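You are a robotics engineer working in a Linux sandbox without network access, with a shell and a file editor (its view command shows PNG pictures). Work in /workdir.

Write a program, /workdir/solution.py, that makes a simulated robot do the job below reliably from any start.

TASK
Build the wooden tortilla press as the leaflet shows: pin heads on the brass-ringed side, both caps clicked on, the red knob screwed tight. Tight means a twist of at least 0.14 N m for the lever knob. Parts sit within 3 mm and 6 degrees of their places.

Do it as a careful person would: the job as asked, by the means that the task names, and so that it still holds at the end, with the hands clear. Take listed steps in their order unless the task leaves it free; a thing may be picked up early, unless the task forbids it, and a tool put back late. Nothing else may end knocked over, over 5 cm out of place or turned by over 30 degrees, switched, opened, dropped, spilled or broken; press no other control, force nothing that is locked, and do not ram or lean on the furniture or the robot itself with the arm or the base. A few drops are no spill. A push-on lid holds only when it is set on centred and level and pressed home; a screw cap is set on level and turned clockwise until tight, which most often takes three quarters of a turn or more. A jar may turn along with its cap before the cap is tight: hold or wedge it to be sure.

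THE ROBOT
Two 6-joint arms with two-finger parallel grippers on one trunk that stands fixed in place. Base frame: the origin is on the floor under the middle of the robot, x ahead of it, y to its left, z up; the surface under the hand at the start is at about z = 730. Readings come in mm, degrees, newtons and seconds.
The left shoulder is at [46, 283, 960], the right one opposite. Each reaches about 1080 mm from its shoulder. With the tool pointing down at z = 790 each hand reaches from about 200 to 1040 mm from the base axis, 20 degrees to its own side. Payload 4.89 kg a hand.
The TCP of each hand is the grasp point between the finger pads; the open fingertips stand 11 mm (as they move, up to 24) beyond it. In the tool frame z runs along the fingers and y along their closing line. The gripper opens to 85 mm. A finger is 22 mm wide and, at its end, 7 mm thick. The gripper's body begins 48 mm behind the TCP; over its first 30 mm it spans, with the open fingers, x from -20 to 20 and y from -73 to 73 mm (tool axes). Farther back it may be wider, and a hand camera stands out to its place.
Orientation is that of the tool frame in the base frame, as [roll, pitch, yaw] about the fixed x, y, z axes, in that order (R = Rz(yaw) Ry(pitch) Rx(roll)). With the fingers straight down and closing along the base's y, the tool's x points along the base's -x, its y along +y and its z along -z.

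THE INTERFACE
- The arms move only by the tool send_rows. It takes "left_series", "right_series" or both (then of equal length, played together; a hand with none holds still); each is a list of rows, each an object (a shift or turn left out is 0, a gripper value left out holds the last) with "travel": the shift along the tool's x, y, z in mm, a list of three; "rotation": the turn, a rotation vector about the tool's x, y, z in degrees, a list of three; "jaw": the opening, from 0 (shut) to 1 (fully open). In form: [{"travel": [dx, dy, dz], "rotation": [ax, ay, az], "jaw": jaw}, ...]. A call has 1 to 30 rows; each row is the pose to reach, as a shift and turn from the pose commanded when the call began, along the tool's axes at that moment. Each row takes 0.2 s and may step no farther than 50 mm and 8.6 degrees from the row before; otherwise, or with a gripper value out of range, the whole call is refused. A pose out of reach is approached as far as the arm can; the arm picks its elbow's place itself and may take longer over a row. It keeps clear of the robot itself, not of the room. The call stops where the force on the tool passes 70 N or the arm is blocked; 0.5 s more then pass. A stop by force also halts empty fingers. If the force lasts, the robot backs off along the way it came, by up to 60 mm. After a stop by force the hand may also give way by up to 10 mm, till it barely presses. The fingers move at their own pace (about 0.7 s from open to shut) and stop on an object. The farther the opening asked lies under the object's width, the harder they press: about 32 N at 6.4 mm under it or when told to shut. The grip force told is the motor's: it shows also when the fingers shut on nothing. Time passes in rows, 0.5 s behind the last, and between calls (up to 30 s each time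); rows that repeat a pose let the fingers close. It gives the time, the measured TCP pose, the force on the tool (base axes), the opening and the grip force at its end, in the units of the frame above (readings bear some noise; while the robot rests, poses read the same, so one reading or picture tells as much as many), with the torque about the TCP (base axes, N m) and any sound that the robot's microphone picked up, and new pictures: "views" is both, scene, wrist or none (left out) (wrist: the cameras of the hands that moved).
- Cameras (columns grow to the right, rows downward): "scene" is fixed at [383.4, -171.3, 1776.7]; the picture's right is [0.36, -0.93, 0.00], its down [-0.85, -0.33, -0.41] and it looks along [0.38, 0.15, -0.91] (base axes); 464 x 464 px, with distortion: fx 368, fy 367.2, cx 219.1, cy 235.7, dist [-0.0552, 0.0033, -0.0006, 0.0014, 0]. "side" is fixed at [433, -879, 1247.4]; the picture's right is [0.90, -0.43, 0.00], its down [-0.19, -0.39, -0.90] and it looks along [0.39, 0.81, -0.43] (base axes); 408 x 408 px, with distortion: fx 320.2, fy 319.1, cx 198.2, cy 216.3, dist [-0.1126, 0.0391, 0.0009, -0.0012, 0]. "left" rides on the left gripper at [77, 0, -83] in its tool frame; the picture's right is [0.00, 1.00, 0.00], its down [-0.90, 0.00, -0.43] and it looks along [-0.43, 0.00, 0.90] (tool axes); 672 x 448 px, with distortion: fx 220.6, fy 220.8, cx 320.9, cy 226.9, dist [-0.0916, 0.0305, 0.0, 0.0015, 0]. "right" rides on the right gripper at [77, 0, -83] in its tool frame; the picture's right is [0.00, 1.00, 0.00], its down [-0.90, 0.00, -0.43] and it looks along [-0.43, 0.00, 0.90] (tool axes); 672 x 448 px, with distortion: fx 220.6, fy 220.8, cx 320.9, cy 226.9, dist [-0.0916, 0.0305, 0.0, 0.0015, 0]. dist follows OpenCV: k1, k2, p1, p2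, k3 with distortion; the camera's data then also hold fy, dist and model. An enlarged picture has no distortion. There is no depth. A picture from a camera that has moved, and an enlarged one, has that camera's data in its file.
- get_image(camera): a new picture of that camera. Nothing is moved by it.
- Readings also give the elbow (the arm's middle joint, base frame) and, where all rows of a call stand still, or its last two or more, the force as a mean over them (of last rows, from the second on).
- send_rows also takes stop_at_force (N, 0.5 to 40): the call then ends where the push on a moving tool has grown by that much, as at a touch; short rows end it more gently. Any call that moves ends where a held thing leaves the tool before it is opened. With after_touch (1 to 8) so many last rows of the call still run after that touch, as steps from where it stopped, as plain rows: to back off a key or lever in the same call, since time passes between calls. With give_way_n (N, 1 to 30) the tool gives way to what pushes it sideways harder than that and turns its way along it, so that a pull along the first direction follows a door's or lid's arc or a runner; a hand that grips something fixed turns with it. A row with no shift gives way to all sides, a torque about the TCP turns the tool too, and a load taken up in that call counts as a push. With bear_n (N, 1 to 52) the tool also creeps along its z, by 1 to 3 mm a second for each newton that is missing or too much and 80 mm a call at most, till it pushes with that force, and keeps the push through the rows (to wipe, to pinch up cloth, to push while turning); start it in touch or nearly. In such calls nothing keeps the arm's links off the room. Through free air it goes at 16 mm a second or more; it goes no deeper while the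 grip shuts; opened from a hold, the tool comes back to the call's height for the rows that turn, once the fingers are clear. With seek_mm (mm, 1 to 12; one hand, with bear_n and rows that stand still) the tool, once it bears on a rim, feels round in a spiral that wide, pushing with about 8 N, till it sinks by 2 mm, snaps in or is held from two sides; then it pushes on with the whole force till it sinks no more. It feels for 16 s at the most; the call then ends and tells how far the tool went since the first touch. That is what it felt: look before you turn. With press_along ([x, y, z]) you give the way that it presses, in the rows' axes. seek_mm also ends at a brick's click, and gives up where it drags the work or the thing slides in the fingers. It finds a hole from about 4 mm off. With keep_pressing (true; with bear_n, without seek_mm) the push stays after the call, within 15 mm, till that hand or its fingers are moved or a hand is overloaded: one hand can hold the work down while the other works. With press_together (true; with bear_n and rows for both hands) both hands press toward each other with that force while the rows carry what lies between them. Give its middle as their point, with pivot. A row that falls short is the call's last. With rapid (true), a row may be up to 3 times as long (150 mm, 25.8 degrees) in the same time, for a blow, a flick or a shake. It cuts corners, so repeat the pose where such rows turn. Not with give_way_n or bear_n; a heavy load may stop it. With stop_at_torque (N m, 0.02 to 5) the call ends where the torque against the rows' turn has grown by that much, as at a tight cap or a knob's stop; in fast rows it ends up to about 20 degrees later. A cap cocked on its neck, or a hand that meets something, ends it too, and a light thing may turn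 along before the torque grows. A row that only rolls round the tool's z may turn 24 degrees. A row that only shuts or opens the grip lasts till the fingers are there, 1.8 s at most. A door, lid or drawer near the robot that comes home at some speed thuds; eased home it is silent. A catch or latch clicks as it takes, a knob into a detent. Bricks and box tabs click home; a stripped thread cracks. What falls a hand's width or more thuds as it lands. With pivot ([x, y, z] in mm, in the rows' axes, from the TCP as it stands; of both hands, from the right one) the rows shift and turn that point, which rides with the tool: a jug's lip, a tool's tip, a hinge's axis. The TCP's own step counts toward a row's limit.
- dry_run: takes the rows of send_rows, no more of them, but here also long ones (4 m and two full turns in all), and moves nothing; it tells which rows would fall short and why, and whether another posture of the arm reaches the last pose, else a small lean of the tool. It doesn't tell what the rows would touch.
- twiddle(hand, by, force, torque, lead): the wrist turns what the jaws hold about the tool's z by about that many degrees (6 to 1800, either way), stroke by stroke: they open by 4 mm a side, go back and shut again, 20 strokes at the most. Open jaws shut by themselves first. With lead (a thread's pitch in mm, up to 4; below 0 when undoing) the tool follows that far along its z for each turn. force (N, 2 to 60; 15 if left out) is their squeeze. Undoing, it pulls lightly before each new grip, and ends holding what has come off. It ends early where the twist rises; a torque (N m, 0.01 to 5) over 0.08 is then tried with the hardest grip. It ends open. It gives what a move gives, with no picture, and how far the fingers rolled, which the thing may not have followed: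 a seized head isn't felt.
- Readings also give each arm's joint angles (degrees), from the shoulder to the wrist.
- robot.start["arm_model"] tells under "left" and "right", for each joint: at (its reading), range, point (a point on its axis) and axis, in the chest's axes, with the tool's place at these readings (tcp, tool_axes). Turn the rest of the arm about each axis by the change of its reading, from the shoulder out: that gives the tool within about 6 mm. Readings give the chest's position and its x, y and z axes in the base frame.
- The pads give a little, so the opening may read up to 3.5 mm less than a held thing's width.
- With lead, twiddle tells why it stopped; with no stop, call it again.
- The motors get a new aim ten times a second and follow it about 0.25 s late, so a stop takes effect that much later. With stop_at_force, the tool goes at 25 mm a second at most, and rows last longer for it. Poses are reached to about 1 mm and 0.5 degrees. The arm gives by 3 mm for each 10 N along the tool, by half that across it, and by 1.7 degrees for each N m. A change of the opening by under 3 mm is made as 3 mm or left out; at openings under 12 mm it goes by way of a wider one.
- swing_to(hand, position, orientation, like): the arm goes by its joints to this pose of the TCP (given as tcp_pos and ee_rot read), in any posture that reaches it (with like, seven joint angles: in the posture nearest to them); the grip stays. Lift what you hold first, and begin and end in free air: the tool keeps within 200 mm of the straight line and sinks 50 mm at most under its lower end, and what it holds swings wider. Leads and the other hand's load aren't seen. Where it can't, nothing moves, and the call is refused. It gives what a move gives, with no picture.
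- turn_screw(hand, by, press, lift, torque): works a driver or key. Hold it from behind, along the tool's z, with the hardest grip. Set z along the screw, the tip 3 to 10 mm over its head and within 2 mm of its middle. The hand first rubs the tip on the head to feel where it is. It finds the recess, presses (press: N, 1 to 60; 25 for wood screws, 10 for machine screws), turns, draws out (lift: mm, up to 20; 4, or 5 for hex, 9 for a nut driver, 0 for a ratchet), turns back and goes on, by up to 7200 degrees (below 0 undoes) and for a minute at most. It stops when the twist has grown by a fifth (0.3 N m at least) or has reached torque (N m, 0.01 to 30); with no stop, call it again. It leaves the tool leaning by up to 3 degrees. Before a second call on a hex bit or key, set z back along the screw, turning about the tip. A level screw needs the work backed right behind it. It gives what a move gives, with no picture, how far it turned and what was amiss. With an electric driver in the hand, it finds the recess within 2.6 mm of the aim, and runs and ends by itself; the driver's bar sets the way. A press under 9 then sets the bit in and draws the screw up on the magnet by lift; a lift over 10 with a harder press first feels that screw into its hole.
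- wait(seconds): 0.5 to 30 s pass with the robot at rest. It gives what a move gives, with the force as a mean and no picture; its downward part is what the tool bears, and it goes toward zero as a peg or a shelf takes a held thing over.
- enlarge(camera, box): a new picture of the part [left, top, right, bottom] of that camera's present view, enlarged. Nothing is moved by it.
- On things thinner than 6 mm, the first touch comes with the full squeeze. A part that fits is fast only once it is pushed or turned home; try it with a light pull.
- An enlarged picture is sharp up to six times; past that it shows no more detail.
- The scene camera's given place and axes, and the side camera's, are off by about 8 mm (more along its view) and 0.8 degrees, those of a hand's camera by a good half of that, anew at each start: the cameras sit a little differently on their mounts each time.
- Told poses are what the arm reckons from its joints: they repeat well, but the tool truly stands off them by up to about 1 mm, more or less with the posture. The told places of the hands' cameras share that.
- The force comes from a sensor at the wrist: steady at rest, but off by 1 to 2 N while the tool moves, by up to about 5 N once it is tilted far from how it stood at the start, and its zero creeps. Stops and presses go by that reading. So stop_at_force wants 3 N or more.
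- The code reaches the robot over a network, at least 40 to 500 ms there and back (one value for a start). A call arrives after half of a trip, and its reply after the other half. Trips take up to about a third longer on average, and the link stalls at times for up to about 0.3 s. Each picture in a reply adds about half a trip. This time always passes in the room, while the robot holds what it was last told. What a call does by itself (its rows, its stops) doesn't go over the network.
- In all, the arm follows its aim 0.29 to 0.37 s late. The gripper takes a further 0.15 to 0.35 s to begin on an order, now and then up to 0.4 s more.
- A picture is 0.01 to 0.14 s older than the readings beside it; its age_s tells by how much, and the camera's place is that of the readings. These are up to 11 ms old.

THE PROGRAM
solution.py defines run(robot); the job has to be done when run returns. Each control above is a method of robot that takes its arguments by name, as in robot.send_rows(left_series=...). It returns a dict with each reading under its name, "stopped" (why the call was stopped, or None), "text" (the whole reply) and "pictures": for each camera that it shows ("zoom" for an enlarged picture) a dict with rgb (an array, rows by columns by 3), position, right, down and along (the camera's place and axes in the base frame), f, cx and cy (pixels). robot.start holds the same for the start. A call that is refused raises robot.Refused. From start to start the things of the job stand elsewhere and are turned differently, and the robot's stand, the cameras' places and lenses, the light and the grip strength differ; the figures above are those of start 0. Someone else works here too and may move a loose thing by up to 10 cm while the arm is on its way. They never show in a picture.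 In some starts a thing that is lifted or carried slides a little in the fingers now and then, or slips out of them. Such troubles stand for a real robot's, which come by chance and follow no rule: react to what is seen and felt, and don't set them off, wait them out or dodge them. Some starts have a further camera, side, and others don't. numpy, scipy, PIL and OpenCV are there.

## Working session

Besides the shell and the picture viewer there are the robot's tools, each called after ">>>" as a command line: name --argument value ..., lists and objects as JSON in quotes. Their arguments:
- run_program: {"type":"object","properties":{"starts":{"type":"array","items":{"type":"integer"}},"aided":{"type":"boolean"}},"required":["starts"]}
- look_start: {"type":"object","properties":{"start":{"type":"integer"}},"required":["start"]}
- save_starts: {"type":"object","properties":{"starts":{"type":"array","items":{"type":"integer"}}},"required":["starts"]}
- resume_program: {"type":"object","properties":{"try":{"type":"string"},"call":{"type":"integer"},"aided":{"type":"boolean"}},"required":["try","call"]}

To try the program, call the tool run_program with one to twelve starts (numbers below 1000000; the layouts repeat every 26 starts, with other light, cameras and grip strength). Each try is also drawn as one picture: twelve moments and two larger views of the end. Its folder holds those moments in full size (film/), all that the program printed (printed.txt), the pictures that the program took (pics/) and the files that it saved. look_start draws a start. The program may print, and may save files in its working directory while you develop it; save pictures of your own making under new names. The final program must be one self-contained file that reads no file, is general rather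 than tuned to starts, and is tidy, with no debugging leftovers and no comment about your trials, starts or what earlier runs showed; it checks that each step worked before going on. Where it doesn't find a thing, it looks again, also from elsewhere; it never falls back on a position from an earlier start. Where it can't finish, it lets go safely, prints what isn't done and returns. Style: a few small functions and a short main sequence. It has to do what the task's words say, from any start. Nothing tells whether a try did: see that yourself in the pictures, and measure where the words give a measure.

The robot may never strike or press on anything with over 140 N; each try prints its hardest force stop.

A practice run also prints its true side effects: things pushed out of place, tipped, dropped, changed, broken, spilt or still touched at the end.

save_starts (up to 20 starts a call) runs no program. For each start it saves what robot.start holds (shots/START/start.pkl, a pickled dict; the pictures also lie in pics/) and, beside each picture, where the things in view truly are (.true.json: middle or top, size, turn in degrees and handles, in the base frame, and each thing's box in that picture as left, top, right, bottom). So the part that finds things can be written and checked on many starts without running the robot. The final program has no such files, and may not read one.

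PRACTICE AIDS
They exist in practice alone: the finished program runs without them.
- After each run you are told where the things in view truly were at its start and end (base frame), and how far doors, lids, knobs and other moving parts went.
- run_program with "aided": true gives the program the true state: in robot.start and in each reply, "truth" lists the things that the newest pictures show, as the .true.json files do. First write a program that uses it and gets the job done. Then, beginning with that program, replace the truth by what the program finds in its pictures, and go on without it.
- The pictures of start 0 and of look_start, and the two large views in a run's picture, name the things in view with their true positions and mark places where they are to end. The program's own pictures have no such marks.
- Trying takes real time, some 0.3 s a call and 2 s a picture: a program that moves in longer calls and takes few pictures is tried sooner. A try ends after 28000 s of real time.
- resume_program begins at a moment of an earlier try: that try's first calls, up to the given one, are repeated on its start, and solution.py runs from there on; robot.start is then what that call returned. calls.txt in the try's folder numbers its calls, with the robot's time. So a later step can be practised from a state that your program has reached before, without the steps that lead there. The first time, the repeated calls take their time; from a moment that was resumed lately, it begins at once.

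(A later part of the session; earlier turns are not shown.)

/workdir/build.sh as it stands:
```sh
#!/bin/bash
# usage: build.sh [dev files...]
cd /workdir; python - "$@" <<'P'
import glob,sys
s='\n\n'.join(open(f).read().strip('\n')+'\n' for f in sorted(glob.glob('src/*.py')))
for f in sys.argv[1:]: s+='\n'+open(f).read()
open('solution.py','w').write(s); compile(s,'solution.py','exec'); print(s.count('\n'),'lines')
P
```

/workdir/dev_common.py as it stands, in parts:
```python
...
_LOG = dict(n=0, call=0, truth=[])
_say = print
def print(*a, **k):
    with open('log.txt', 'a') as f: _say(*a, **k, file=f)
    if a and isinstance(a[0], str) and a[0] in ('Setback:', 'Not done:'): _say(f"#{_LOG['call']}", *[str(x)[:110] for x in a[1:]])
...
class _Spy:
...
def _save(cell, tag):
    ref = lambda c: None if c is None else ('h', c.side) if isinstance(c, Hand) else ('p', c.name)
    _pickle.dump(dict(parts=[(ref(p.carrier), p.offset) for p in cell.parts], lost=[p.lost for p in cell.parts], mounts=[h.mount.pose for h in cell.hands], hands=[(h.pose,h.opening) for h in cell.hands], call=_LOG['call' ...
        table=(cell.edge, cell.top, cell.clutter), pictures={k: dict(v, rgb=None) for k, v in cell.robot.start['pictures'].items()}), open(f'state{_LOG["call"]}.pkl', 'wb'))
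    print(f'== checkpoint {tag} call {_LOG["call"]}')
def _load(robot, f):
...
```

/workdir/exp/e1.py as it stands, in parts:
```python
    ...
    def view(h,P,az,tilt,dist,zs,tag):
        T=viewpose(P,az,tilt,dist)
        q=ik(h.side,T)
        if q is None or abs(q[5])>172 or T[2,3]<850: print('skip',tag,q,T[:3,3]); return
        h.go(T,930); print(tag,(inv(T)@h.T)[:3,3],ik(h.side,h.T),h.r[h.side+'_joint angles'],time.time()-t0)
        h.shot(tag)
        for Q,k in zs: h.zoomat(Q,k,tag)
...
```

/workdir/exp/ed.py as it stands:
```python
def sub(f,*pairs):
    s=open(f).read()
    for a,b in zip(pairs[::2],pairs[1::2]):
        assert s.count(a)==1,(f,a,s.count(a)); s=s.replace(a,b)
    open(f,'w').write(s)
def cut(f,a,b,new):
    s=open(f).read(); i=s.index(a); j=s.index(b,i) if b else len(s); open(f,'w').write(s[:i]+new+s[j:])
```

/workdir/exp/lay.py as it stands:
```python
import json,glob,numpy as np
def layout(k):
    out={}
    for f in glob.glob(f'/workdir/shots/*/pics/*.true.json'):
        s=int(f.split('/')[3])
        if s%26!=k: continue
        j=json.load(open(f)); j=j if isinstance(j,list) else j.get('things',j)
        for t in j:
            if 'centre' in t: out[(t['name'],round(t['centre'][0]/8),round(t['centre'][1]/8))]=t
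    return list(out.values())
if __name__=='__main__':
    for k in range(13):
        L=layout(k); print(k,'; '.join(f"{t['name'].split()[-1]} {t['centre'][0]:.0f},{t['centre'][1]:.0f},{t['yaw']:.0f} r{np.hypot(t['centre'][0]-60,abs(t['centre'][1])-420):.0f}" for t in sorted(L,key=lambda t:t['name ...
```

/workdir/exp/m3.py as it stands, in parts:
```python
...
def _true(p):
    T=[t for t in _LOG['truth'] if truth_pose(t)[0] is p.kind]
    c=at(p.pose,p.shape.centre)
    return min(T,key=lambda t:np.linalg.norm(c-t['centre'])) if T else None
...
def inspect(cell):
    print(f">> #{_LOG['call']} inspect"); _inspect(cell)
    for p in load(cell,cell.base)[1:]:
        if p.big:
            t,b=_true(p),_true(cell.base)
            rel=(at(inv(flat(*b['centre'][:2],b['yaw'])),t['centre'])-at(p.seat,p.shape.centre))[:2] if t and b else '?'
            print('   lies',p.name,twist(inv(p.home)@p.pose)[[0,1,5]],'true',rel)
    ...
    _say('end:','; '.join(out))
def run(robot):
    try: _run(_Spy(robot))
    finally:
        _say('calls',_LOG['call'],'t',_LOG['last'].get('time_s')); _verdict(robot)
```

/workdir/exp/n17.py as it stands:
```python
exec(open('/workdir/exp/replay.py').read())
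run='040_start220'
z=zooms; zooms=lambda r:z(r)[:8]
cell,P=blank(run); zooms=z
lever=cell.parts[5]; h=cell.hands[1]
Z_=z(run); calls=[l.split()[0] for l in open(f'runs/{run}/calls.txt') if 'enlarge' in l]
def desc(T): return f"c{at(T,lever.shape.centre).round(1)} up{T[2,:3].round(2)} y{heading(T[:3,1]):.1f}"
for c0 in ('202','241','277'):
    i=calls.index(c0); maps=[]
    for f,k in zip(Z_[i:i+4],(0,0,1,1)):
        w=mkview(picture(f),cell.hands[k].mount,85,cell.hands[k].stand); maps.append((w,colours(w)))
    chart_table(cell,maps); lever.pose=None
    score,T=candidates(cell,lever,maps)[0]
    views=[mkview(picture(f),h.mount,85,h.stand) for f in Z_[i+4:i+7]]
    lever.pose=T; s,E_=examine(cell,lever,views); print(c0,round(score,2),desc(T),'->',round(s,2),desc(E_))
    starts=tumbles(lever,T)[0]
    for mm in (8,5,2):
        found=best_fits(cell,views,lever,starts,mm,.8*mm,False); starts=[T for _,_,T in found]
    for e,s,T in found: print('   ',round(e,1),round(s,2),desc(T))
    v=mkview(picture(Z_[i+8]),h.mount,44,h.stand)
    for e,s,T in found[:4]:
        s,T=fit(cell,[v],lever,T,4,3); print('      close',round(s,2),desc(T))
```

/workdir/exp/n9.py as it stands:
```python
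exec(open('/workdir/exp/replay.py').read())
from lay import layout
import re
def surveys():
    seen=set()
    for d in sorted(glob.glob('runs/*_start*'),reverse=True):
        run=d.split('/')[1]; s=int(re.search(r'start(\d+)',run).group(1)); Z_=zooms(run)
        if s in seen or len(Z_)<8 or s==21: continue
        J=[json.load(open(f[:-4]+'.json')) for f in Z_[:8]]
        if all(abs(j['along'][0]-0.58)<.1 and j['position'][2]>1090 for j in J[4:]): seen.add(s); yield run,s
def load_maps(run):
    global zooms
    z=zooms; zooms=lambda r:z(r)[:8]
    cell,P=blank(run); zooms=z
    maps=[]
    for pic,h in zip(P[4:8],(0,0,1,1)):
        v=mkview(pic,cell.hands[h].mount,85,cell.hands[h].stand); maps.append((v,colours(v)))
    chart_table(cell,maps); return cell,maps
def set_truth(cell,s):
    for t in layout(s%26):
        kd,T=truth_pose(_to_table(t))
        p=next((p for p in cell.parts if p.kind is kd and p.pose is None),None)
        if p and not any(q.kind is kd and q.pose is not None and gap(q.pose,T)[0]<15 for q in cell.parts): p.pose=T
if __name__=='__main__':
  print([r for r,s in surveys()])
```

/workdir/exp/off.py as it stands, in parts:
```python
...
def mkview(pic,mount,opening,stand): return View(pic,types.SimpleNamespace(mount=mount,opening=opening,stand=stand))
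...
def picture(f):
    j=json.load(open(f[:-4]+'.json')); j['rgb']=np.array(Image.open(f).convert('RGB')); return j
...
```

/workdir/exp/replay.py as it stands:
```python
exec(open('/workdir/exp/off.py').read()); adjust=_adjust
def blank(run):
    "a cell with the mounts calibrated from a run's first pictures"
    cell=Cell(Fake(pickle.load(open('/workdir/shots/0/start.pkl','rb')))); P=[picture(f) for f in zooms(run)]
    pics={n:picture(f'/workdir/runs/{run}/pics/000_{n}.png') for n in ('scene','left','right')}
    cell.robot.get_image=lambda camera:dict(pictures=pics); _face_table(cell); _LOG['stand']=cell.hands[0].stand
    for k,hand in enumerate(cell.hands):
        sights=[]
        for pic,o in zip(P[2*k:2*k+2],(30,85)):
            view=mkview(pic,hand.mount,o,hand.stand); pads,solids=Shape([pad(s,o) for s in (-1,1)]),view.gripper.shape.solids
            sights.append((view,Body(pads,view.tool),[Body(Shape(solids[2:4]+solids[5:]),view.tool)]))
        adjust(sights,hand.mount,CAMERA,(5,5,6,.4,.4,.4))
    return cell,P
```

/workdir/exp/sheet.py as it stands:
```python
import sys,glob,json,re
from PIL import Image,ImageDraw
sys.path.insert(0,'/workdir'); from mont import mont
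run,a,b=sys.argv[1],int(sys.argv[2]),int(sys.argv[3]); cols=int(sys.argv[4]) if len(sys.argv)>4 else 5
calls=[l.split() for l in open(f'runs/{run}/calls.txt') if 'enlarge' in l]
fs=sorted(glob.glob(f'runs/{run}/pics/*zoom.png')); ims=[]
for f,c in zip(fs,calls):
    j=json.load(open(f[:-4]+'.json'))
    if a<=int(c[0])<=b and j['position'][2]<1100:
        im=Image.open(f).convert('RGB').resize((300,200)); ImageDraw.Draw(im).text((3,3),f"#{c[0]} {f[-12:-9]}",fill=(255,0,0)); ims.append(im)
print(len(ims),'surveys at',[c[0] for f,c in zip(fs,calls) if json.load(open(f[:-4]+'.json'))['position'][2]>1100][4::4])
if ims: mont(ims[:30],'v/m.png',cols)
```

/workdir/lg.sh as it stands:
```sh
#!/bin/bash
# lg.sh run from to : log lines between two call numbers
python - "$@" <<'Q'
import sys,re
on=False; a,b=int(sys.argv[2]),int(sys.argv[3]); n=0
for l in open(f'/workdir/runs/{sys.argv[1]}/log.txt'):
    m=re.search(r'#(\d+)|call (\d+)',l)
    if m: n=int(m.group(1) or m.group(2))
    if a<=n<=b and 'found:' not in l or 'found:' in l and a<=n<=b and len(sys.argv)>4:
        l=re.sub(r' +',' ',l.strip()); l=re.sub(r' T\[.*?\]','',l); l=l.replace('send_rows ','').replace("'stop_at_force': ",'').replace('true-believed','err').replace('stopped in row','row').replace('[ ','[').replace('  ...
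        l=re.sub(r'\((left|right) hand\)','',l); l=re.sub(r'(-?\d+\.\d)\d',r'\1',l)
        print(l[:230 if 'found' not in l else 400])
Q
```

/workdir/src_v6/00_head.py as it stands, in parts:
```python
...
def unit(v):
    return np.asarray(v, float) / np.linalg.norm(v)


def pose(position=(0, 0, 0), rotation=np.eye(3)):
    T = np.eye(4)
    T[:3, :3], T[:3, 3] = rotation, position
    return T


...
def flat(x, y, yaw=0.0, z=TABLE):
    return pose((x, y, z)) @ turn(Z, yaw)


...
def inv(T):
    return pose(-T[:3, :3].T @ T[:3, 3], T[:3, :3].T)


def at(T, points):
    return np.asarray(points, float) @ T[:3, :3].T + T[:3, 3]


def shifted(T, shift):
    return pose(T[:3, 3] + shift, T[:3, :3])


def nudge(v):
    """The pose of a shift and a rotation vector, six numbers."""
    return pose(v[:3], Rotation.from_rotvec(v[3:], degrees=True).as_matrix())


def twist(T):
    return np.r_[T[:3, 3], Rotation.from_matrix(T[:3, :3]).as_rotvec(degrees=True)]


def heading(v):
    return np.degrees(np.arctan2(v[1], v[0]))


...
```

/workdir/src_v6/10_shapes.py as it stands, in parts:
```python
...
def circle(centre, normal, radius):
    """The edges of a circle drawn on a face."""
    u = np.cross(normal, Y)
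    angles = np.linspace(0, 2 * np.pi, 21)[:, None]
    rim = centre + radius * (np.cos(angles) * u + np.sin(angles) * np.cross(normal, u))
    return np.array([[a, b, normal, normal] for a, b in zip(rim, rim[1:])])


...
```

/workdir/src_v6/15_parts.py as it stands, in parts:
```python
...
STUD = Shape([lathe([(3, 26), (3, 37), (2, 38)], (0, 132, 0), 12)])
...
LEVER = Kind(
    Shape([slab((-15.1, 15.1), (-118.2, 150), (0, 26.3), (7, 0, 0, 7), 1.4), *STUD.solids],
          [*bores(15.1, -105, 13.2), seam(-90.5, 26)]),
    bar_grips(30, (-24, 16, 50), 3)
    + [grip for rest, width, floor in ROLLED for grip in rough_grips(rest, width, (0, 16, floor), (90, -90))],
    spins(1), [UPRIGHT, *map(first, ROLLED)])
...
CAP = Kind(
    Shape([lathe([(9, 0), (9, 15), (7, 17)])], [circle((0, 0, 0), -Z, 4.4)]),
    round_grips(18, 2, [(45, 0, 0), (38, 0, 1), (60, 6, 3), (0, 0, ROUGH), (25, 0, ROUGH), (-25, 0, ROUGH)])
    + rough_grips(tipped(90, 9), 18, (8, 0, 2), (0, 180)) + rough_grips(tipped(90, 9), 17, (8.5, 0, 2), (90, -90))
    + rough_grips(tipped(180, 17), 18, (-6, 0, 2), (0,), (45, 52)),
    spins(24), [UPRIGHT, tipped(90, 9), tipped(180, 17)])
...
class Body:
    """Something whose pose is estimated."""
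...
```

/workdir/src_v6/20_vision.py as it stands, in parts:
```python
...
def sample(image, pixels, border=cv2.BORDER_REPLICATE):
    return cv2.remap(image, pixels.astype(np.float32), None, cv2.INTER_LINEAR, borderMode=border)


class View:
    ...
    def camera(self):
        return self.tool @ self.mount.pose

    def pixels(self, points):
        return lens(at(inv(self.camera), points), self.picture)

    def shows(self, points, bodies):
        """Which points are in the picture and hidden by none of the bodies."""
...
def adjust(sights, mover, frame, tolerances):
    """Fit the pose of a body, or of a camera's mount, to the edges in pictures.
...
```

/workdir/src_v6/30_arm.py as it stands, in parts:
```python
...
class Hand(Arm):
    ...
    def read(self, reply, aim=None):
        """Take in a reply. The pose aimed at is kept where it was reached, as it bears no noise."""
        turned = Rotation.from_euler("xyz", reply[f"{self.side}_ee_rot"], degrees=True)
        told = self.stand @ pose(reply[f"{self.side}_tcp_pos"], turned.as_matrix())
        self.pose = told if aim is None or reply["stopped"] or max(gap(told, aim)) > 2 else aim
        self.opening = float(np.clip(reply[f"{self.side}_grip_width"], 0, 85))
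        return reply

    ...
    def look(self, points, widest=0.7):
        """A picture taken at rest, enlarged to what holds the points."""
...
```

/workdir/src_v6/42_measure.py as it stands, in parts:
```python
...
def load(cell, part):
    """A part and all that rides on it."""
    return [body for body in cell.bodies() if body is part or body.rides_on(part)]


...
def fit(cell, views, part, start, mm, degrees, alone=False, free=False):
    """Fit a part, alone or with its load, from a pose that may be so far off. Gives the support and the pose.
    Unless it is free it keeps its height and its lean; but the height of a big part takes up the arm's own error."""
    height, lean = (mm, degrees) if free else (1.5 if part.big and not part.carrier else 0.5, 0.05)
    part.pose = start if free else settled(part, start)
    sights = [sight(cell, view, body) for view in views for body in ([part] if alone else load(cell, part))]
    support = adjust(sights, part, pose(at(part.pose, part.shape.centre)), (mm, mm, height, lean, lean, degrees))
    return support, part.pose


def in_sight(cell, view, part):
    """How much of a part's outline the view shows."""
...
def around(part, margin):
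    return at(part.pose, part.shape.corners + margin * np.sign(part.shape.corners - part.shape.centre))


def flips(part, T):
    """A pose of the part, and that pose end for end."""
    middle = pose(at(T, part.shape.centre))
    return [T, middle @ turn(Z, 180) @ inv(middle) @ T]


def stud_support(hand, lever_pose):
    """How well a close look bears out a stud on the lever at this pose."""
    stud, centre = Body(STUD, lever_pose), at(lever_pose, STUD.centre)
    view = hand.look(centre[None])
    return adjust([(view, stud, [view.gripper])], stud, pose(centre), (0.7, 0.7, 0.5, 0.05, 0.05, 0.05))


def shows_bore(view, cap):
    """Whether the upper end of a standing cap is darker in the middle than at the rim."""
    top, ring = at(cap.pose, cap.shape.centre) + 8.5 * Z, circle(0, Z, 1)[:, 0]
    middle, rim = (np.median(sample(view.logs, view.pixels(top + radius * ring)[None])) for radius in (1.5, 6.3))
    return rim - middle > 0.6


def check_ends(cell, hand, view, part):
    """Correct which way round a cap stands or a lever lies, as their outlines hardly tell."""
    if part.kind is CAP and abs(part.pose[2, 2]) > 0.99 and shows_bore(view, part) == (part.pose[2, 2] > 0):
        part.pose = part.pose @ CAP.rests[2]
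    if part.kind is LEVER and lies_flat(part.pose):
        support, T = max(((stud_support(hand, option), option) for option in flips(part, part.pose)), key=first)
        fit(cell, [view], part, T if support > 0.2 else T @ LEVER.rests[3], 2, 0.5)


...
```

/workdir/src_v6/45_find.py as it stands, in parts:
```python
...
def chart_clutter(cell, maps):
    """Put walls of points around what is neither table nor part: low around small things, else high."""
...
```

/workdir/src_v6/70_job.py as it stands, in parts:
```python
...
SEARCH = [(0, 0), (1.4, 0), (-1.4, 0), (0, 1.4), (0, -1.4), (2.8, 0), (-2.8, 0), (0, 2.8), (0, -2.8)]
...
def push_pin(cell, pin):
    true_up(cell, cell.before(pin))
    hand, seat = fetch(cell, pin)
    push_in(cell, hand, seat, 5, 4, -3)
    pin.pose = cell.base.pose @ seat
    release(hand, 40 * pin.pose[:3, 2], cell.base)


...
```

View /workdir/v/m3.png

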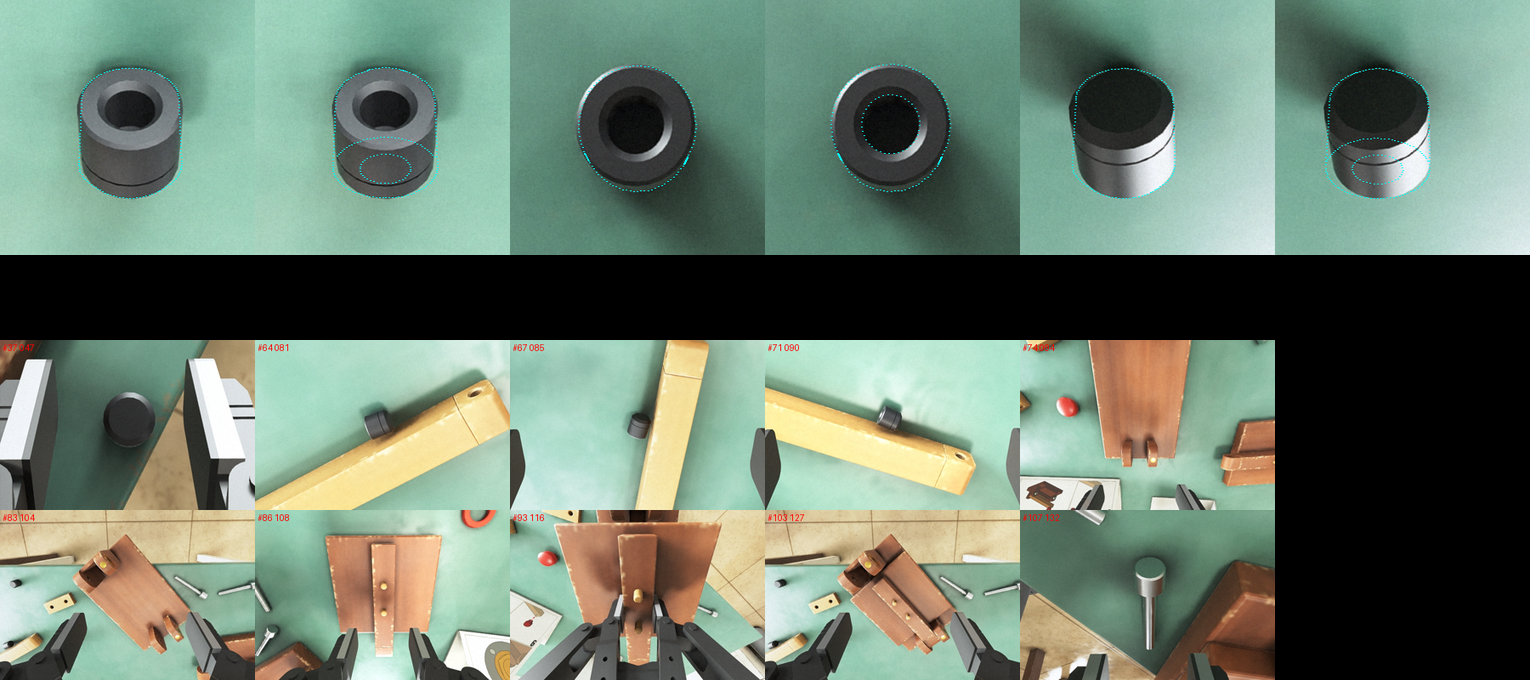

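```bash
cd /workdir; export OMP_NUM_THREADS=1 OPENBLAS_NUM_THREADS=1; python - <<'E'
exec(open('exp/ed.py').read())
cut('src/42_measure.py','def shows_bore','    if part.kind is LEVER and lies_flat','''def wrong_end(view, cap):
    """Whether the camera faces the other end of a cap than it should; the open end is dark in the middle."""
    facing = unit(at(inv(cap.pose), view.camera[:3, 3]) - cap.shape.centre)[2]
    end, ring = cap.shape.centre * (1 + np.sign(facing)), circle(0, Z, 1)[:, 0]
    middle, rim = (np.median(sample(view.logs, view.pixels(at(cap.pose, end + r * ring))[None])) for r in (1.5, 6.3))
    return abs(facing) > 0.5 and (rim - middle > 0.6) == (facing > 0)


def check_ends(cell, hand, view, part):
    """Correct which way round a cap or a lever lies, as their outlines hardly tell."""
    if part.kind is CAP and wrong_end(view, part):
        part.pose = part.pose @ CAP.rests[2]
''')
sub('src/42_measure.py','''(mm, mm, height, lean, lean, degrees))
    return support, part.pose
''','''(mm, mm, height, lean, lean, degrees))
    if part.kind is LEVER and mm > 3:  # its long edges outweigh its ends, so these get a pass of their own
        support = adjust(sights, part, part.pose @ pose(part.shape.centre), (0.3, 1.5 * mm, 0.3, 0.05, 0.05, 0.05))
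    return support, part.pose
''')
E
./build.sh; python exp/n17.py; python exp/sheet.py 039_start210 150 330
```

```text
1663 lines
202 1.08 c[ 247.5 -380.   749. ] up[0. 0. 1.] y38.0 -> 0.99 c[ 248.5 -384.9  749. ] up[0. 0. 1.] y37.8
    179.9 0.99 c[ 248.5 -384.8  748.5] up[0. 0. 1.] y37.8
    138.3 0.91 c[ 250.5 -383.2  748.7] up[-0. -0.  1.] y-142.2
    137.8 0.9 c[ 247.7 -384.3  739.4] up[-0. -0. -1.] y37.8
    118.0 0.87 c[ 250.6 -381.6  740.3] up[ 0.  0. -1.] y-142.2
    -4.2 0.54 c[ 254.2 -385.6  744. ] up[ 1. -0. -0.] y-142.2
    -6.3 0.53 c[ 244.1 -378.8  743.5] up[-1.  0.  0.] y-142.2
    -16.8 0.51 c[ 250.4 -388.6  743.7] up[-1.  0. -0.] y37.8
    -21.1 0.5 c[ 243.3 -379.3  743.7] up[1. 0. 0.] y37.8
      close 0.99 c[ 249.1 -384.3  749.5] up[-0. -0.  1.] y37.8
      close 0.94 c[ 250.6 -383.1  749.5] up[-0.  0.  1.] y-142.1
      close 0.97 c[ 246.3 -386.3  746.3] up[-0. -0. -1.] y37.8
      close 0.97 c[ 247.8 -385.1  746.2] up[ 0.  0. -1.] y-142.2
241 1.02 c[ 247.5 -380.   749. ] up[0. 0. 1.] y38.0 -> 0.99 c[ 248.4 -384.9  749. ] up[0. 0. 1.] y37.8
    182.5 0.99 c[ 248.5 -384.7  748.2] up[0. 0. 1.] y37.8
    144.1 0.93 c[ 251.7 -382.4  747.7] up[-0.  0.  1.] y-142.2
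    138.7 0.9 c[ 247.8 -384.1  738.7] up[-0. -0. -1.] y37.8
    119.4 0.88 c[ 250.5 -381.3  740. ] up[ 0.  0. -1.] y-142.2
    -10.7 0.52 c[ 254.7 -385.2  743.3] up[ 1. -0. -0.] y-142.2
    -23.3 0.49 c[ 246.7 -376.5  743.3] up[-1.  0.  0.] y-142.2
    -29.5 0.48 c[ 251.  -388.1  742.8] up[-1. -0. -0.] y37.8
    -32.4 0.47 c[ 243.6 -379.   742.8] up[1. 0. 0.] y37.8
      close 1.0 c[ 249.  -384.9  749.1] up[-0. -0.  1.] y37.8
      close 0.89 c[ 250.  -384.1  748.8] up[0. 0. 1.] y-142.2
      close 0.91 c[ 250.5 -383.4  746.1] up[-0. -0. -1.] y37.8
      close 0.91 c[ 251.5 -382.7  746.1] up[ 0.  0. -1.] y-142.1
277 1.15 c[ 247.5 -382.5  749. ] up[0. 0. 1.] y38.0 -> 0.99 c[ 248.6 -384.8  749. ] up[0. 0. 1.] y37.8
    181.5 0.99 c[ 248.6 -384.8  748.8] up[0. 0. 1.] y37.8
    141.6 0.91 c[ 248.9 -383.1  740.1] up[ 0. -0. -1.] y37.8
    138.5 0.91 c[ 250.4 -383.3  749. ] up[-0. -0.  1.] y-142.2
    126.8 0.9 c[ 250.5 -381.5  740.7] up[ 0.  0. -1.] y-142.2
    3.8 0.56 c[ 255.  -385.3  746.6] up[ 1.  0. -0.] y-142.0
    2.0 0.56 c[ 244.2 -378.7  743.7] up[-1. -0.  0.] y-142.2
    -15.8 0.51 c[ 250.8 -388.4  743.6] up[-1.  0.  0.] y37.8
    -20.8 0.5 c[ 243.7 -379.1  743.5] up[ 1.  0. -0.] y37.8
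      close 0.99 c[ 249.2 -384.   749.7] up[-0.  0.  1.] y37.8
      close 0.91 c[ 253.6 -380.5  744.5] up[ 0. -0. -1.] y37.9
      close 0.93 c[ 251.4 -382.3  749.5] up[-0. -0.  1.] y-142.2
      close 0.91 c[ 256.  -378.7  744.5] up[ 0.  0. -1.] y-142.1
31 surveys at ['22', '195', '247', '381']
```

View /workdir/v/m.png

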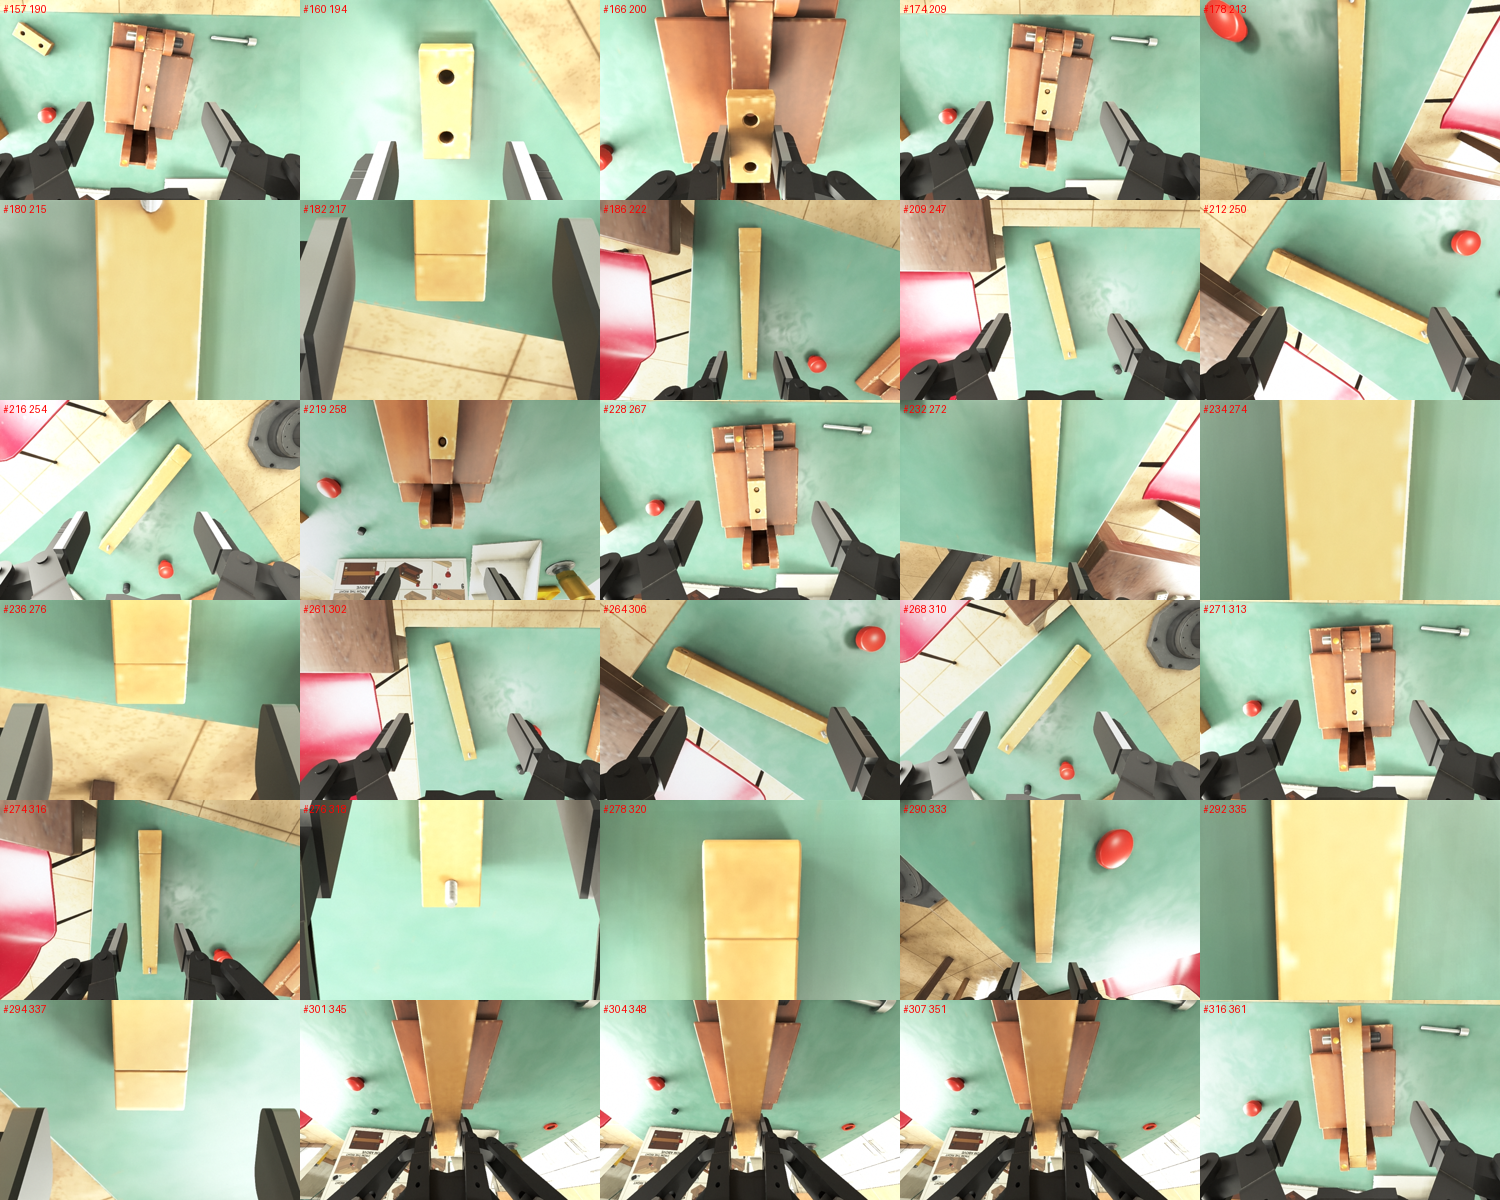

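```bash
cd /workdir; export OMP_NUM_THREADS=1 OPENBLAS_NUM_THREADS=1; python - <<'E'
exec(open('exp/ed.py').read())
sub('src/42_measure.py','''on the lever at this pose."""
    stud, centre = Body(STUD, lever_pose), at(lever_pose, STUD.centre)
    view = hand.look(centre[None])
''','''on the lever at this pose; a half where that place is hidden."""
    stud, centre = Body(STUD, lever_pose), at(lever_pose, STUD.centre)
    view = hand.look(centre[None])
    if not view.shows(around(stud, 1), [view.gripper]).all():
        return 0.5
''')
E
./build.sh; cat > exp/n19.py <<'E'
exec(open('/workdir/exp/replay.py').read())
from lay import layout
import re
z=zooms
for d in sorted(glob.glob('runs/03[89]_*')+glob.glob('runs/040_*'))[int(sys.argv[1])::2]:
    run=d.split('/')[1]; s=int(run.split('start')[1])
    zooms=lambda r:z(r)[:4]
    cell,P=blank(run); zooms=z
    lever=cell.parts[5]
    calls=[int(l.split()[0]) for l in open(f'runs/{run}/calls.txt') if 'enlarge' in l]; Z_=z(run)
    i=next(i for i in range(len(calls)) if calls[i+1]==calls[i]+2 and calls[i+2]==calls[i]+4)
    T0=next(T for kd,T in map(truth_pose,map(_to_table,layout(s%26))) if kd is LEVER)
    h=cell.hands[1]; V=[mkview(picture(f),h.mount,46,h.stand) for f in Z_[i:i+3]]
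    sup,T=fit(cell,V[:1],lever,T0,4,3); out=f'{run} {sup:.2f} off truth {twist(inv(T0)@T)[[0,1,5]].round(1)}'
    rng=np.random.default_rng(0); errs=[]
    for k in range(6):
        a,U=fit(cell,V[:1],lever,T0@nudge(np.r_[rng.normal(0,2),rng.normal(0,3),0,0,0,rng.normal(0,1)]),4,3); errs.append(twist(inv(T)@U)[1])
    sups=[]
    for option in flips(lever,T):
        c=at(option,STUD.centre); v=min(V[1:],key=lambda v:np.linalg.norm(v.pixels(c[None])[0]-(336,224)))
        h.look=lambda p:v; sups.append(stud_support(h,option))
    print(out,np.round(errs,1),'stud',np.round(sups,2),flush=True)
E
(python exp/n19.py 0 > v/c0.txt 2>&1 & python exp/n19.py 1 > v/c1.txt 2>&1; wait); cat v/c0.txt v/c1.txt | sort
```

```text
1665 lines
038_start101 0.98 off truth [ 0.3  1.1 -0.2] [-0.  0.  0. -0.  0. -0.] stud [0.95 0.02]
038_start102 0.91 off truth [-0.3  1.9  0.1] [0.  0.1 0.1 0.  0.  0. ] stud [0.85 0.02]
038_start103 1.00 off truth [0.8 2.3 0.5] [-0.4 -0.1  0.1 -0.1 -0.  -0.2] stud [0.5  0.13]
038_start119 0.36 off truth [-10.1  -1.2  -0.6] [ 2.5  1.3  1.1 -5.7  1.7 -4.4] stud [0.02 0.5 ]
038_start120 1.00 off truth [ 0.1 -0.4  0.1] [-0. -0. -0.  0. -0.  0.] stud [0.88 0.02]
038_start125 0.98 off truth [0.6 0.8 0.2] [-0.  -0.  -0.1 -0.   0.1 -0.1] stud [0.98 0.02]
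039_start208 0.98 off truth [ 1.1 -0.5  0.4] [ 0. -0.  0.  0.  0.  0.] stud [0.94 0.02]
039_start209 0.99 off truth [0.8 0.2 0.4] [ 0. -0.  0. -0. -0. -0.] stud [0.98 0.02]
039_start210 1.00 off truth [0.5 1.9 0.4] [ 0.2 -0.1  0.1  0.1  0.  -0.1] stud [0.5  0.11]
039_start211 0.99 off truth [ 0.2  0.  -0.2] [ 0.  0.  0. -0. -0. -0.] stud [0.95 0.02]
039_start212 0.98 off truth [-0.1 -0.2  0.3] [-0. -0.  0.  0.  0.  0.] stud [0.98 0.08]
039_start213 0.99 off truth [-0.3  1.2  0.3] [ 0.  0.  0.  0.  0. -0.] stud [0.93 0.02]
039_start214 0.98 off truth [-1.1  2.1  0.3] [-0.1 -0.1  0.1 -0.1 -0.  -0.1] stud [0.5  0.11]
039_start215 0.98 off truth [ 1.2 -0.5 -0.4] [-0. -0. -0. -0. -0. -0.] stud [0.92 0.02]
040_start216 0.99 off truth [ 0.9 -0.7  0.2] [0. 0. 0. 0. 0. 0.] stud [0.94 0.02]
040_start217 0.98 off truth [ 0.   4.2 -0.3] [-0.  -0.2  0.1 -1.2 -0.  -0.1] stud [0.5  0.11]
040_start218 0.99 off truth [-0.5 -0.1  0.2] [ 0.   0.1 -0.   0.   0.1  0. ] stud [0.93 0.02]
040_start219 0.94 off truth [ 1.4 -1.6  0.3] [ 0.  0. -0.  0.  0.  0.] stud [0.88 0.02]
040_start220 1.00 off truth [-0.4  0.4  0.2] [-0.  -0.1  0.1  0.  -0.  -0.1] stud [0.5  0.16]
040_start221 0.97 off truth [ 0.5 -1.2  0.5] [ 0.  0.  0.  0. -0.  0.] stud [0.95 0.02]
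040_start222 0.94 off truth [1.2 1.4 0.4] [ 0. -0. -0. -0. -0.  0.] stud [0.94 0.02]
040_start225 0.99 off truth [-0.5  0.1  0. ] [ 0.  0. -0.  0.  0. -0.] stud [0.93 0.02]
040_start226 0.99 off truth [-1.4  2.4 -0.1] [-0.  -0.1  0.1  0.1 -0.  -0.1] stud [0.5  0.11]
040_start227 0.99 off truth [-1.  -0.6  0.2] [ 0. -0.  0.  0.  0.  0.] stud [0.94 0.02]
040_start228 0.99 off truth [ 1.2 -0.5  0.4] [-0. -0.  0. -0. -0. -0.] stud [0.5  0.02]
040_start230 0.95 off truth [-0.4  0.1 -0.1] [-0.  0.  0.  0.  0.  0.] stud [0.88 0.02]
```

```bash
cd /workdir; export OMP_NUM_THREADS=1 OPENBLAS_NUM_THREADS=1; cat > exp/n20.py <<'E'
exec(open('/workdir/exp/replay.py').read())
from lay import layout
z=zooms
def centre(v):
    C=v.camera; d=C[:3,:3]@np.array([(336-v.picture['cx'])/v.picture['f'],(224-v.picture['cy'])/v.picture['f'],1]); return C[:3,3]+d*(738.5-C[2,3])/d[2]
def levels(view,cap):
    facing = unit(at(inv(cap.pose), view.camera[:3, 3]) - cap.shape.centre)[2]
    end, ring = cap.shape.centre * (1 + np.sign(facing)), circle(0, Z, 1)[:, 0]
    middle, rim = (np.median(sample(view.logs, view.pixels(at(cap.pose, end + r * ring))[None])) for r in (1.5, 6.3))
    return f'[{facing:.2f} {rim-middle:.2f} {wrong_end(view,cap)}]'
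for d in sorted(glob.glob('runs/03[89]_*')+glob.glob('runs/040_*'))[int(sys.argv[1])::2]:
    run=d.split('/')[1]; s=int(run.split('start')[1])
    zooms=lambda r:z(r)[:4]
    cell,P=blank(run); zooms=z
    cap=cell.parts[3]; out=[]
    Ts=[T for kd,T in map(truth_pose,map(_to_table,layout(s%26))) if kd is CAP]
    for f in z(run)[8:]:
        j=json.load(open(f[:-4]+'.json'))
        if j['position'][2]>960 or j['f']<700: continue
        pic=picture(f); best=None
        for h in cell.hands:
            v=mkview(pic,h.mount,34,h.stand); c=centre(v)
            if min(np.linalg.norm((c-T[:3,3])[:2]) for T in Ts)<15:
                sup,T=fit(cell,[v],cap,flat(*c[:2]),4,3)
                if best is None or sup>best[0]: best=sup,levels(v,cap)
        if best: out.append(f'{best[0]:.2f}{best[1]}')
    if s==125:
        for n in (287,373,385):
            v=mkview(picture(f'runs/{run}/pics/{n}_zoom.png'),cell.hands[1].mount,34,cell.hands[1].stand); c=centre(v)
            for T in ([flat(*c[:2])@r for r in CAP.rests[::2]] if n==373 else [flat(0,0,heading(v.camera[:3,3]-c)+k)@CAP.rests[1] for k in (0,180)]):
                T=shifted(T,(c-at(T,cap.shape.centre))*(1,1,0)); sup,T=fit(cell,[v],cap,T,4,3); out.append(f'\n     {n} {sup:.2f}{levels(v,cap)}')
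    print(run,*out,flush=True)
E
(python exp/n20.py 0 > v/c0.txt 2>&1 & python exp/n20.py 1 > v/c1.txt 2>&1; wait); cat v/c0.txt v/c1.txt
```

```text
038_start101 0.97[1.00 -0.01 False] 0.98[0.99 0.07 False]
038_start103 0.98[1.00 0.00 False] 0.99[1.00 -0.00 False]
038_start120 0.99[1.00 0.07 False] 0.99[1.00 -0.02 False]
039_start208 0.99[1.00 0.03 False] 0.99[1.00 0.13 False]
039_start210 0.98[1.00 -0.02 False] 0.94[1.00 -0.01 False]
039_start212 0.93[1.00 0.02 False] 0.97[1.00 0.01 False]
039_start214 0.99[1.00 0.03 False] 0.99[1.00 0.02 False]
040_start216 0.93[0.99 0.02 False] 0.98[1.00 -0.03 False]
040_start218 0.97[0.99 0.07 False] 0.99[0.99 0.02 False]
040_start220 0.98[1.00 0.01 False] 0.97[1.00 0.02 False]
040_start222 0.99[1.00 0.00 False] 0.98[1.00 -0.00 False]
040_start226 0.98[0.99 -0.01 False] 0.94[1.00 -0.01 False]
040_start228 0.99[1.00 0.01 False] 0.99[1.00 -0.00 False]
038_start102 0.94[1.00 -0.00 False] 0.98[1.00 -0.01 False]
038_start119 0.97[0.99 0.00 False] 0.95[0.99 0.00 False]
038_start125 0.99[1.00 0.00 False] 0.99[1.00 0.00 False] 
     287 0.99[0.79 0.95 True] 
     287 0.92[-0.79 1.09 False] 
     373 0.90[0.99 0.81 True] 
     373 0.94[-0.99 0.80 False] 
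     385 0.95[0.79 0.01 False] 
     385 0.93[-0.79 0.03 True]
039_start209 0.99[1.00 -0.01 False] 0.99[1.00 -0.01 False]
039_start211 0.91[1.00 0.07 False] 0.89[1.00 0.00 False]
039_start213 0.99[1.00 0.02 False] 0.99[1.00 0.00 False]
039_start215 0.95[1.00 -0.04 False] 0.99[1.00 -0.01 False]
040_start217 0.99[1.00 0.10 False] 0.91[1.00 -0.00 False]
040_start219 0.94[0.99 0.01 False] 0.97[0.99 -0.01 False]
040_start221 0.95[1.00 -0.01 False] 0.97[1.00 -0.00 False]
040_start225 0.99[1.00 0.00 False] 0.95[1.00 -0.00 False]
040_start227 0.99[1.00 0.06 False] 0.99[1.00 0.01 False]
040_start230 0.91[1.00 0.00 False] 0.94[0.99 0.01 False] 0.95[0.99 0.02 False]
```

```bash
cd /workdir; export OMP_NUM_THREADS=1 OPENBLAS_NUM_THREADS=1; sed -i 's/(rim - middle > 0.6)/(rim - middle > 0.45)/' src/42_measure.py; ./build.sh; awk '$1>165 && $1<210 {printf "%s:%s:%s ",$1,$2,substr($4,1,4)}' runs/040_start230/calls.txt; echo; cat > exp/n21.py <<'E'
__name__='x'; exec(open('/workdir/exp/n9.py').read())
run='040_start230'
cell,maps=load_maps(run); set_truth(cell,230); chart_clutter(cell,maps)
base,lid,pin,cap,block,lever,pin2,cap2,knob=cell.parts
S=cell.hands[0].stand
print([at(inv(S),p.pose[:3,3]).round() for p in (pin,pin2,cap,cap2)])
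calls=[int(l.split()[0]) for l in open(f'runs/{run}/calls.txt') if 'enlarge' in l]
for c,f in zip(calls,zooms(run)):
    if 170<c<196: j=json.load(open(f[:-4]+'.json')); print(c,f,np.round(j['position']))
if cap.pose[0,3]>cap2.pose[0,3]: cap2.pose=cap.pose
if len(sys.argv)>1: pin2.pose=pin.pose
base.pose=S@flat(727,-118,-92)
for p in cell.parts[1:6]: p.carrier=p.host; p.offset=p.seat
os.chdir('v'); _LOG['call']=230; cell.robot.start['pictures']={n:picture(f'/workdir/runs/{run}/pics/000_{n}.png') for n in ('left','right')}; _save(cell,'x')
E
sed -i '1s/^/import os\n/' exp/n21.py; python exp/n21.py; ls v/state230.pkl
```

```text
1665 lines
166:437.8:send 167:439.2:wait 168:439.5:enla 169:441.1:send 170:442.4:send 171:449.3:send 172:452.1:send 173:453.4:send 174:454.7:wait 175:455.1:enla 176:456.7:send 177:458.1:wait 178:458.5:enla 179:460.0:send 180:461.2:send 181:468.0:send 182:470.8:send 183:472.1:send 184:473.4:wait 185:473.9:enla 186:475.4:send 187:476.8:wait 188:477.2:enla 189:478.8:send 190:479.9:send 191:486.7:send 192:489.5:send 193:490.8:send 194:492.1:wait 195:492.5:enla 196:494.0:send 197:495.6:wait 198:495.9:enla 199:497.5:send 200:498.8:send 201:505.6:send 202:508.4:send 203:509.7:send 204:511.1:wait 205:511.5:enla 206:513.0:send 207:514.4:wait 208:514.8:enla 209:516.3:send 
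[array([651., 205., 739.]), array([725., 248., 739.]), array([ 973., -279.,  730.]), array([ 686., -383.,  730.])]
175 /workdir/runs/040_start230/pics/210_zoom.png [623. 150. 886.]
178 /workdir/runs/040_start230/pics/213_zoom.png [620. 151. 883.]
185 /workdir/runs/040_start230/pics/221_zoom.png [616. 151. 883.]
188 /workdir/runs/040_start230/pics/224_zoom.png [618. 149. 884.]
195 /workdir/runs/040_start230/pics/231_zoom.png [617. 150. 886.]
== checkpoint x call 230
v/state230.pkl
```

```bash
cd /workdir; python exp/sheet.py 040_start230 140 190; awk '$1>140 && $1<170 {printf "%s:%s:%s ",$1,$2,substr($4,1,4)}' runs/040_start230/calls.txt
```

```text
10 surveys at ['22', '260', '316']
141:372.8:send 142:378.4:send 143:380.7:send 144:385.7:send 145:387.0:wait 146:387.5:enla 147:389.1:send 148:390.3:send 149:397.3:send 150:402.2:send 151:404.2:send 152:406.3:send 153:408.5:send 154:410.0:wait 155:410.5:enla 156:417.2:send 157:422.3:send 158:423.6:wait 159:424.1:enla 160:425.5:send 161:429.1:send 162:431.4:send 163:434.5:send 164:435.9:wait 165:436.3:enla 166:437.8:send 167:439.2:wait 168:439.5:enla 169:441.1:send 
```

View /workdir/v/m.png

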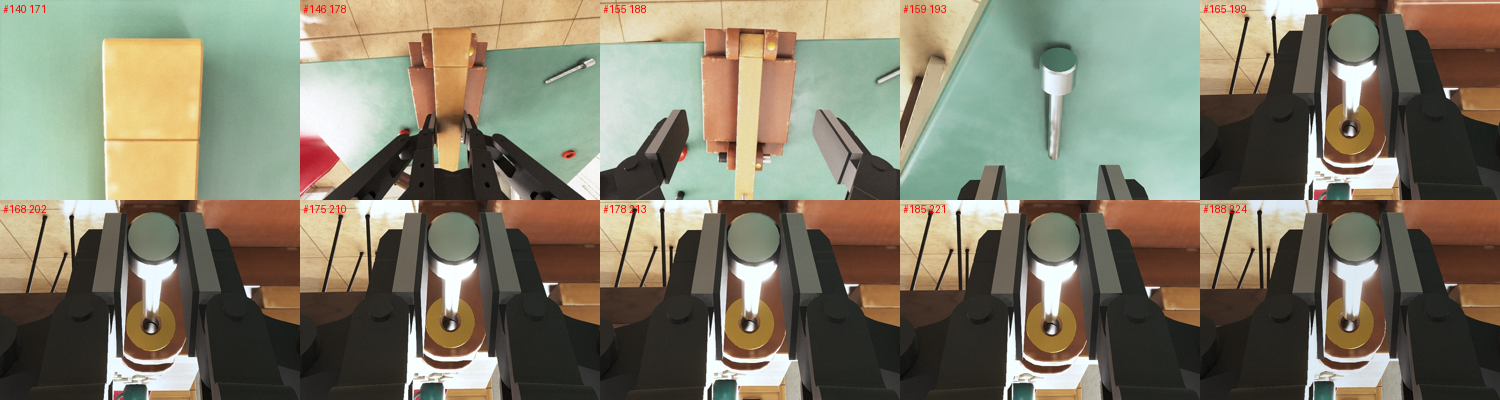

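```bash
cd /workdir; export OMP_NUM_THREADS=1 OPENBLAS_NUM_THREADS=1; python exp/n21.py 1 | tail -1; cat exp/m3.py > exp/m7.py; python - <<'E'
s=open('/workdir/exp/m7.py').read(); s=s[:s.index('def run(robot):')]
s+='''def run(robot):
    robot=_Spy(robot); cell=_load(robot,'/workdir/v/state230.pkl'); _LOG['call']=0
    base,lid,pin,cap,block,lever,pin2,cap2,knob=cell.parts
    del SEARCH[3:]
    inspect(cell)
    try: push_pin(cell,pin2)
    except Trouble as t: _say(t)
    _say(_LOG['truth'][:0])
_fh=fit_held
def fit_held(cell,view,hand):
    s=_fh(cell,view,hand); t=_true(hand.part); b=_true(cell.base); ax=hand.part.pose[:3,2]
    print('   believed axis heading',round(heading(ax),2),'pitch',round(np.degrees(np.arcsin(ax[2])),2),'in grip',twist(hand.plan.grip.pose@hand.part.offset),'base yaw',round(heading(cell.base.pose[:3,0]),2),'| true',{k:t[k] for k in t if k not in('name','box')},b.get('yaw'))
    return s
'''
open('/workdir/exp/m7.py','w').write(s)
E
./build.sh dev_common.py exp/m7.py
```

```text
== checkpoint x call 230
1831 lines
```

>>> resume_program --try "040_start230" --call 155 --aided true

```text
start 230: the program ran to its end; ended at 429 s after 8 calls; force stops 0; side effects: none; picture: runs/041_start230/film.png
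truly, at the start (base frame, mm): press base middle [835.0, -116.0, 790.0], turned -81.0 degrees; press lid middle [902.0, 176.0, 759.0], turned 36.0 degrees; pressure block middle [724.0, -274.0, 737.0], turned 23.0 degrees; press lever middle [859.0, -435.0, 749.0], turned -74.0 degrees; hinge pin middle [671.0, 184.0, 737.0], turned 44.0 degrees; hinge pin middle [732.0, 219.0, 737.0], turned 13.0 degrees; lever knob middle [842.0, -263.0, 745.0], turned 36.0 degrees; pin cap middle [973.0, -279.0, 738.0], turned 70.0 degrees; pin cap middle [686.0, -383.0, 738.0], turned -55.0 degrees; domino box middle [400.0, -730.0, 775.0], turned 4.0 degrees
truly, at the end (base frame, mm): press base middle [717.0, -113.0, 790.0], turned -93.0 degrees; press lid middle [736.0, -115.0, 787.0], turned -93.0 degrees; pressure block middle [717.0, -113.0, 813.0], turned 87.0 degrees; press lever middle [732.0, -114.0, 839.0], turned -93.0 degrees; hinge pin middle [671.0, 184.0, 737.0], turned 44.0 degrees; hinge pin middle [821.0, -118.0, 792.0], turned -3.0 degrees; lever knob middle [842.0, -263.0, 745.0], turned 36.0 degrees; pin cap middle [973.0, -279.0, 738.0], turned 70.0 degrees; pin cap middle [819.0, -161.0, 792.0], turned -3.0 degrees; domino box middle [400.0, -730.0, 775.0], turned 4.0 degrees; rubber seal middle [1000.0, 360.0, 734.0], turned 0.0 degrees; domino middle [397.0, -835.0, 754.0], turned -116.0 degrees; domino middle [441.0, -853.0, 754.0], turned -174.0 degrees; domino middle [583.0, -833.0, 754.0], turned -143.0 degrees
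the lever pin is not where it was
[]
```

```bash
cd /workdir; ./lg.sh 041_start230 0 20; python - <<'E'
import sys; sys.path.insert(0,'/workdir/exp'); sys.path.insert(0,'/workdir')
from lay import layout
for t in layout(22):
    if 'pin' in t['name']: print({k:t[k] for k in t if k!='box'})
E
```

```text
>> #0 inspect
fit o001 f388 base sup 0.6 [-4.0 -1.9 0.1 -0. -0.0 -1.3]
measured base err [-8.3 0.8 -0.6] t0 /0
fit o001 f388 base sup 0.5 [-0.2 -0.8 0.3 -0. 0. -0.0]
fit o001 f388 lid sup 0.9 [0.5 -3.8 -0.2 -0. 0.0 0.1]
fit o001 f388 lever sup 0.8 [0.2 -0.0 0.2 -0. 0. 0.1]
lies lid [0.5 -3.8 0.1] true [0.9 0.0]
lies lever [0.2 -0.0 0.1] true [0.2 -0.8]
>> #4 true_up lever
>> #4 take [left cost 2.8 grip 0.0 to [18.4 -25.3 833.3]] lever pin
fit o002 f760 lever pin sup 0.2 [-0.1 4.7 -2.4 0.6 0. -0.0]
fit o002 f760 lever pin sup 0.3 [-0.0 -5.3 -1. 2.2 -0. -0.1]
measured lever pin err [0. 0. 0.] t94 /86
{'name': 'hinge pin', 'centre': [671.0, 184.0, 737.0], 'size': [18.0, 18.0, 91.0], 'yaw': 44.0, 'tilt': 94, 'foot_top_z': [723.0, 751.0]}
{'name': 'hinge pin', 'centre': [732.0, 219.0, 737.0], 'size': [18.0, 18.0, 91.0], 'yaw': 13.0, 'tilt': 94, 'foot_top_z': [723.0, 751.0]}
{'name': 'pin cap', 'centre': [973.0, -279.0, 738.0], 'size': [18.0, 18.0, 17.0], 'yaw': 70.0, 'tilt': 0, 'foot_top_z': [730.0, 747.0]}
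{'name': 'pin cap', 'centre': [686.0, -383.0, 738.0], 'size': [18.0, 18.0, 17.0], 'yaw': -55.0, 'tilt': 0, 'foot_top_z': [730.0, 747.0]}
```

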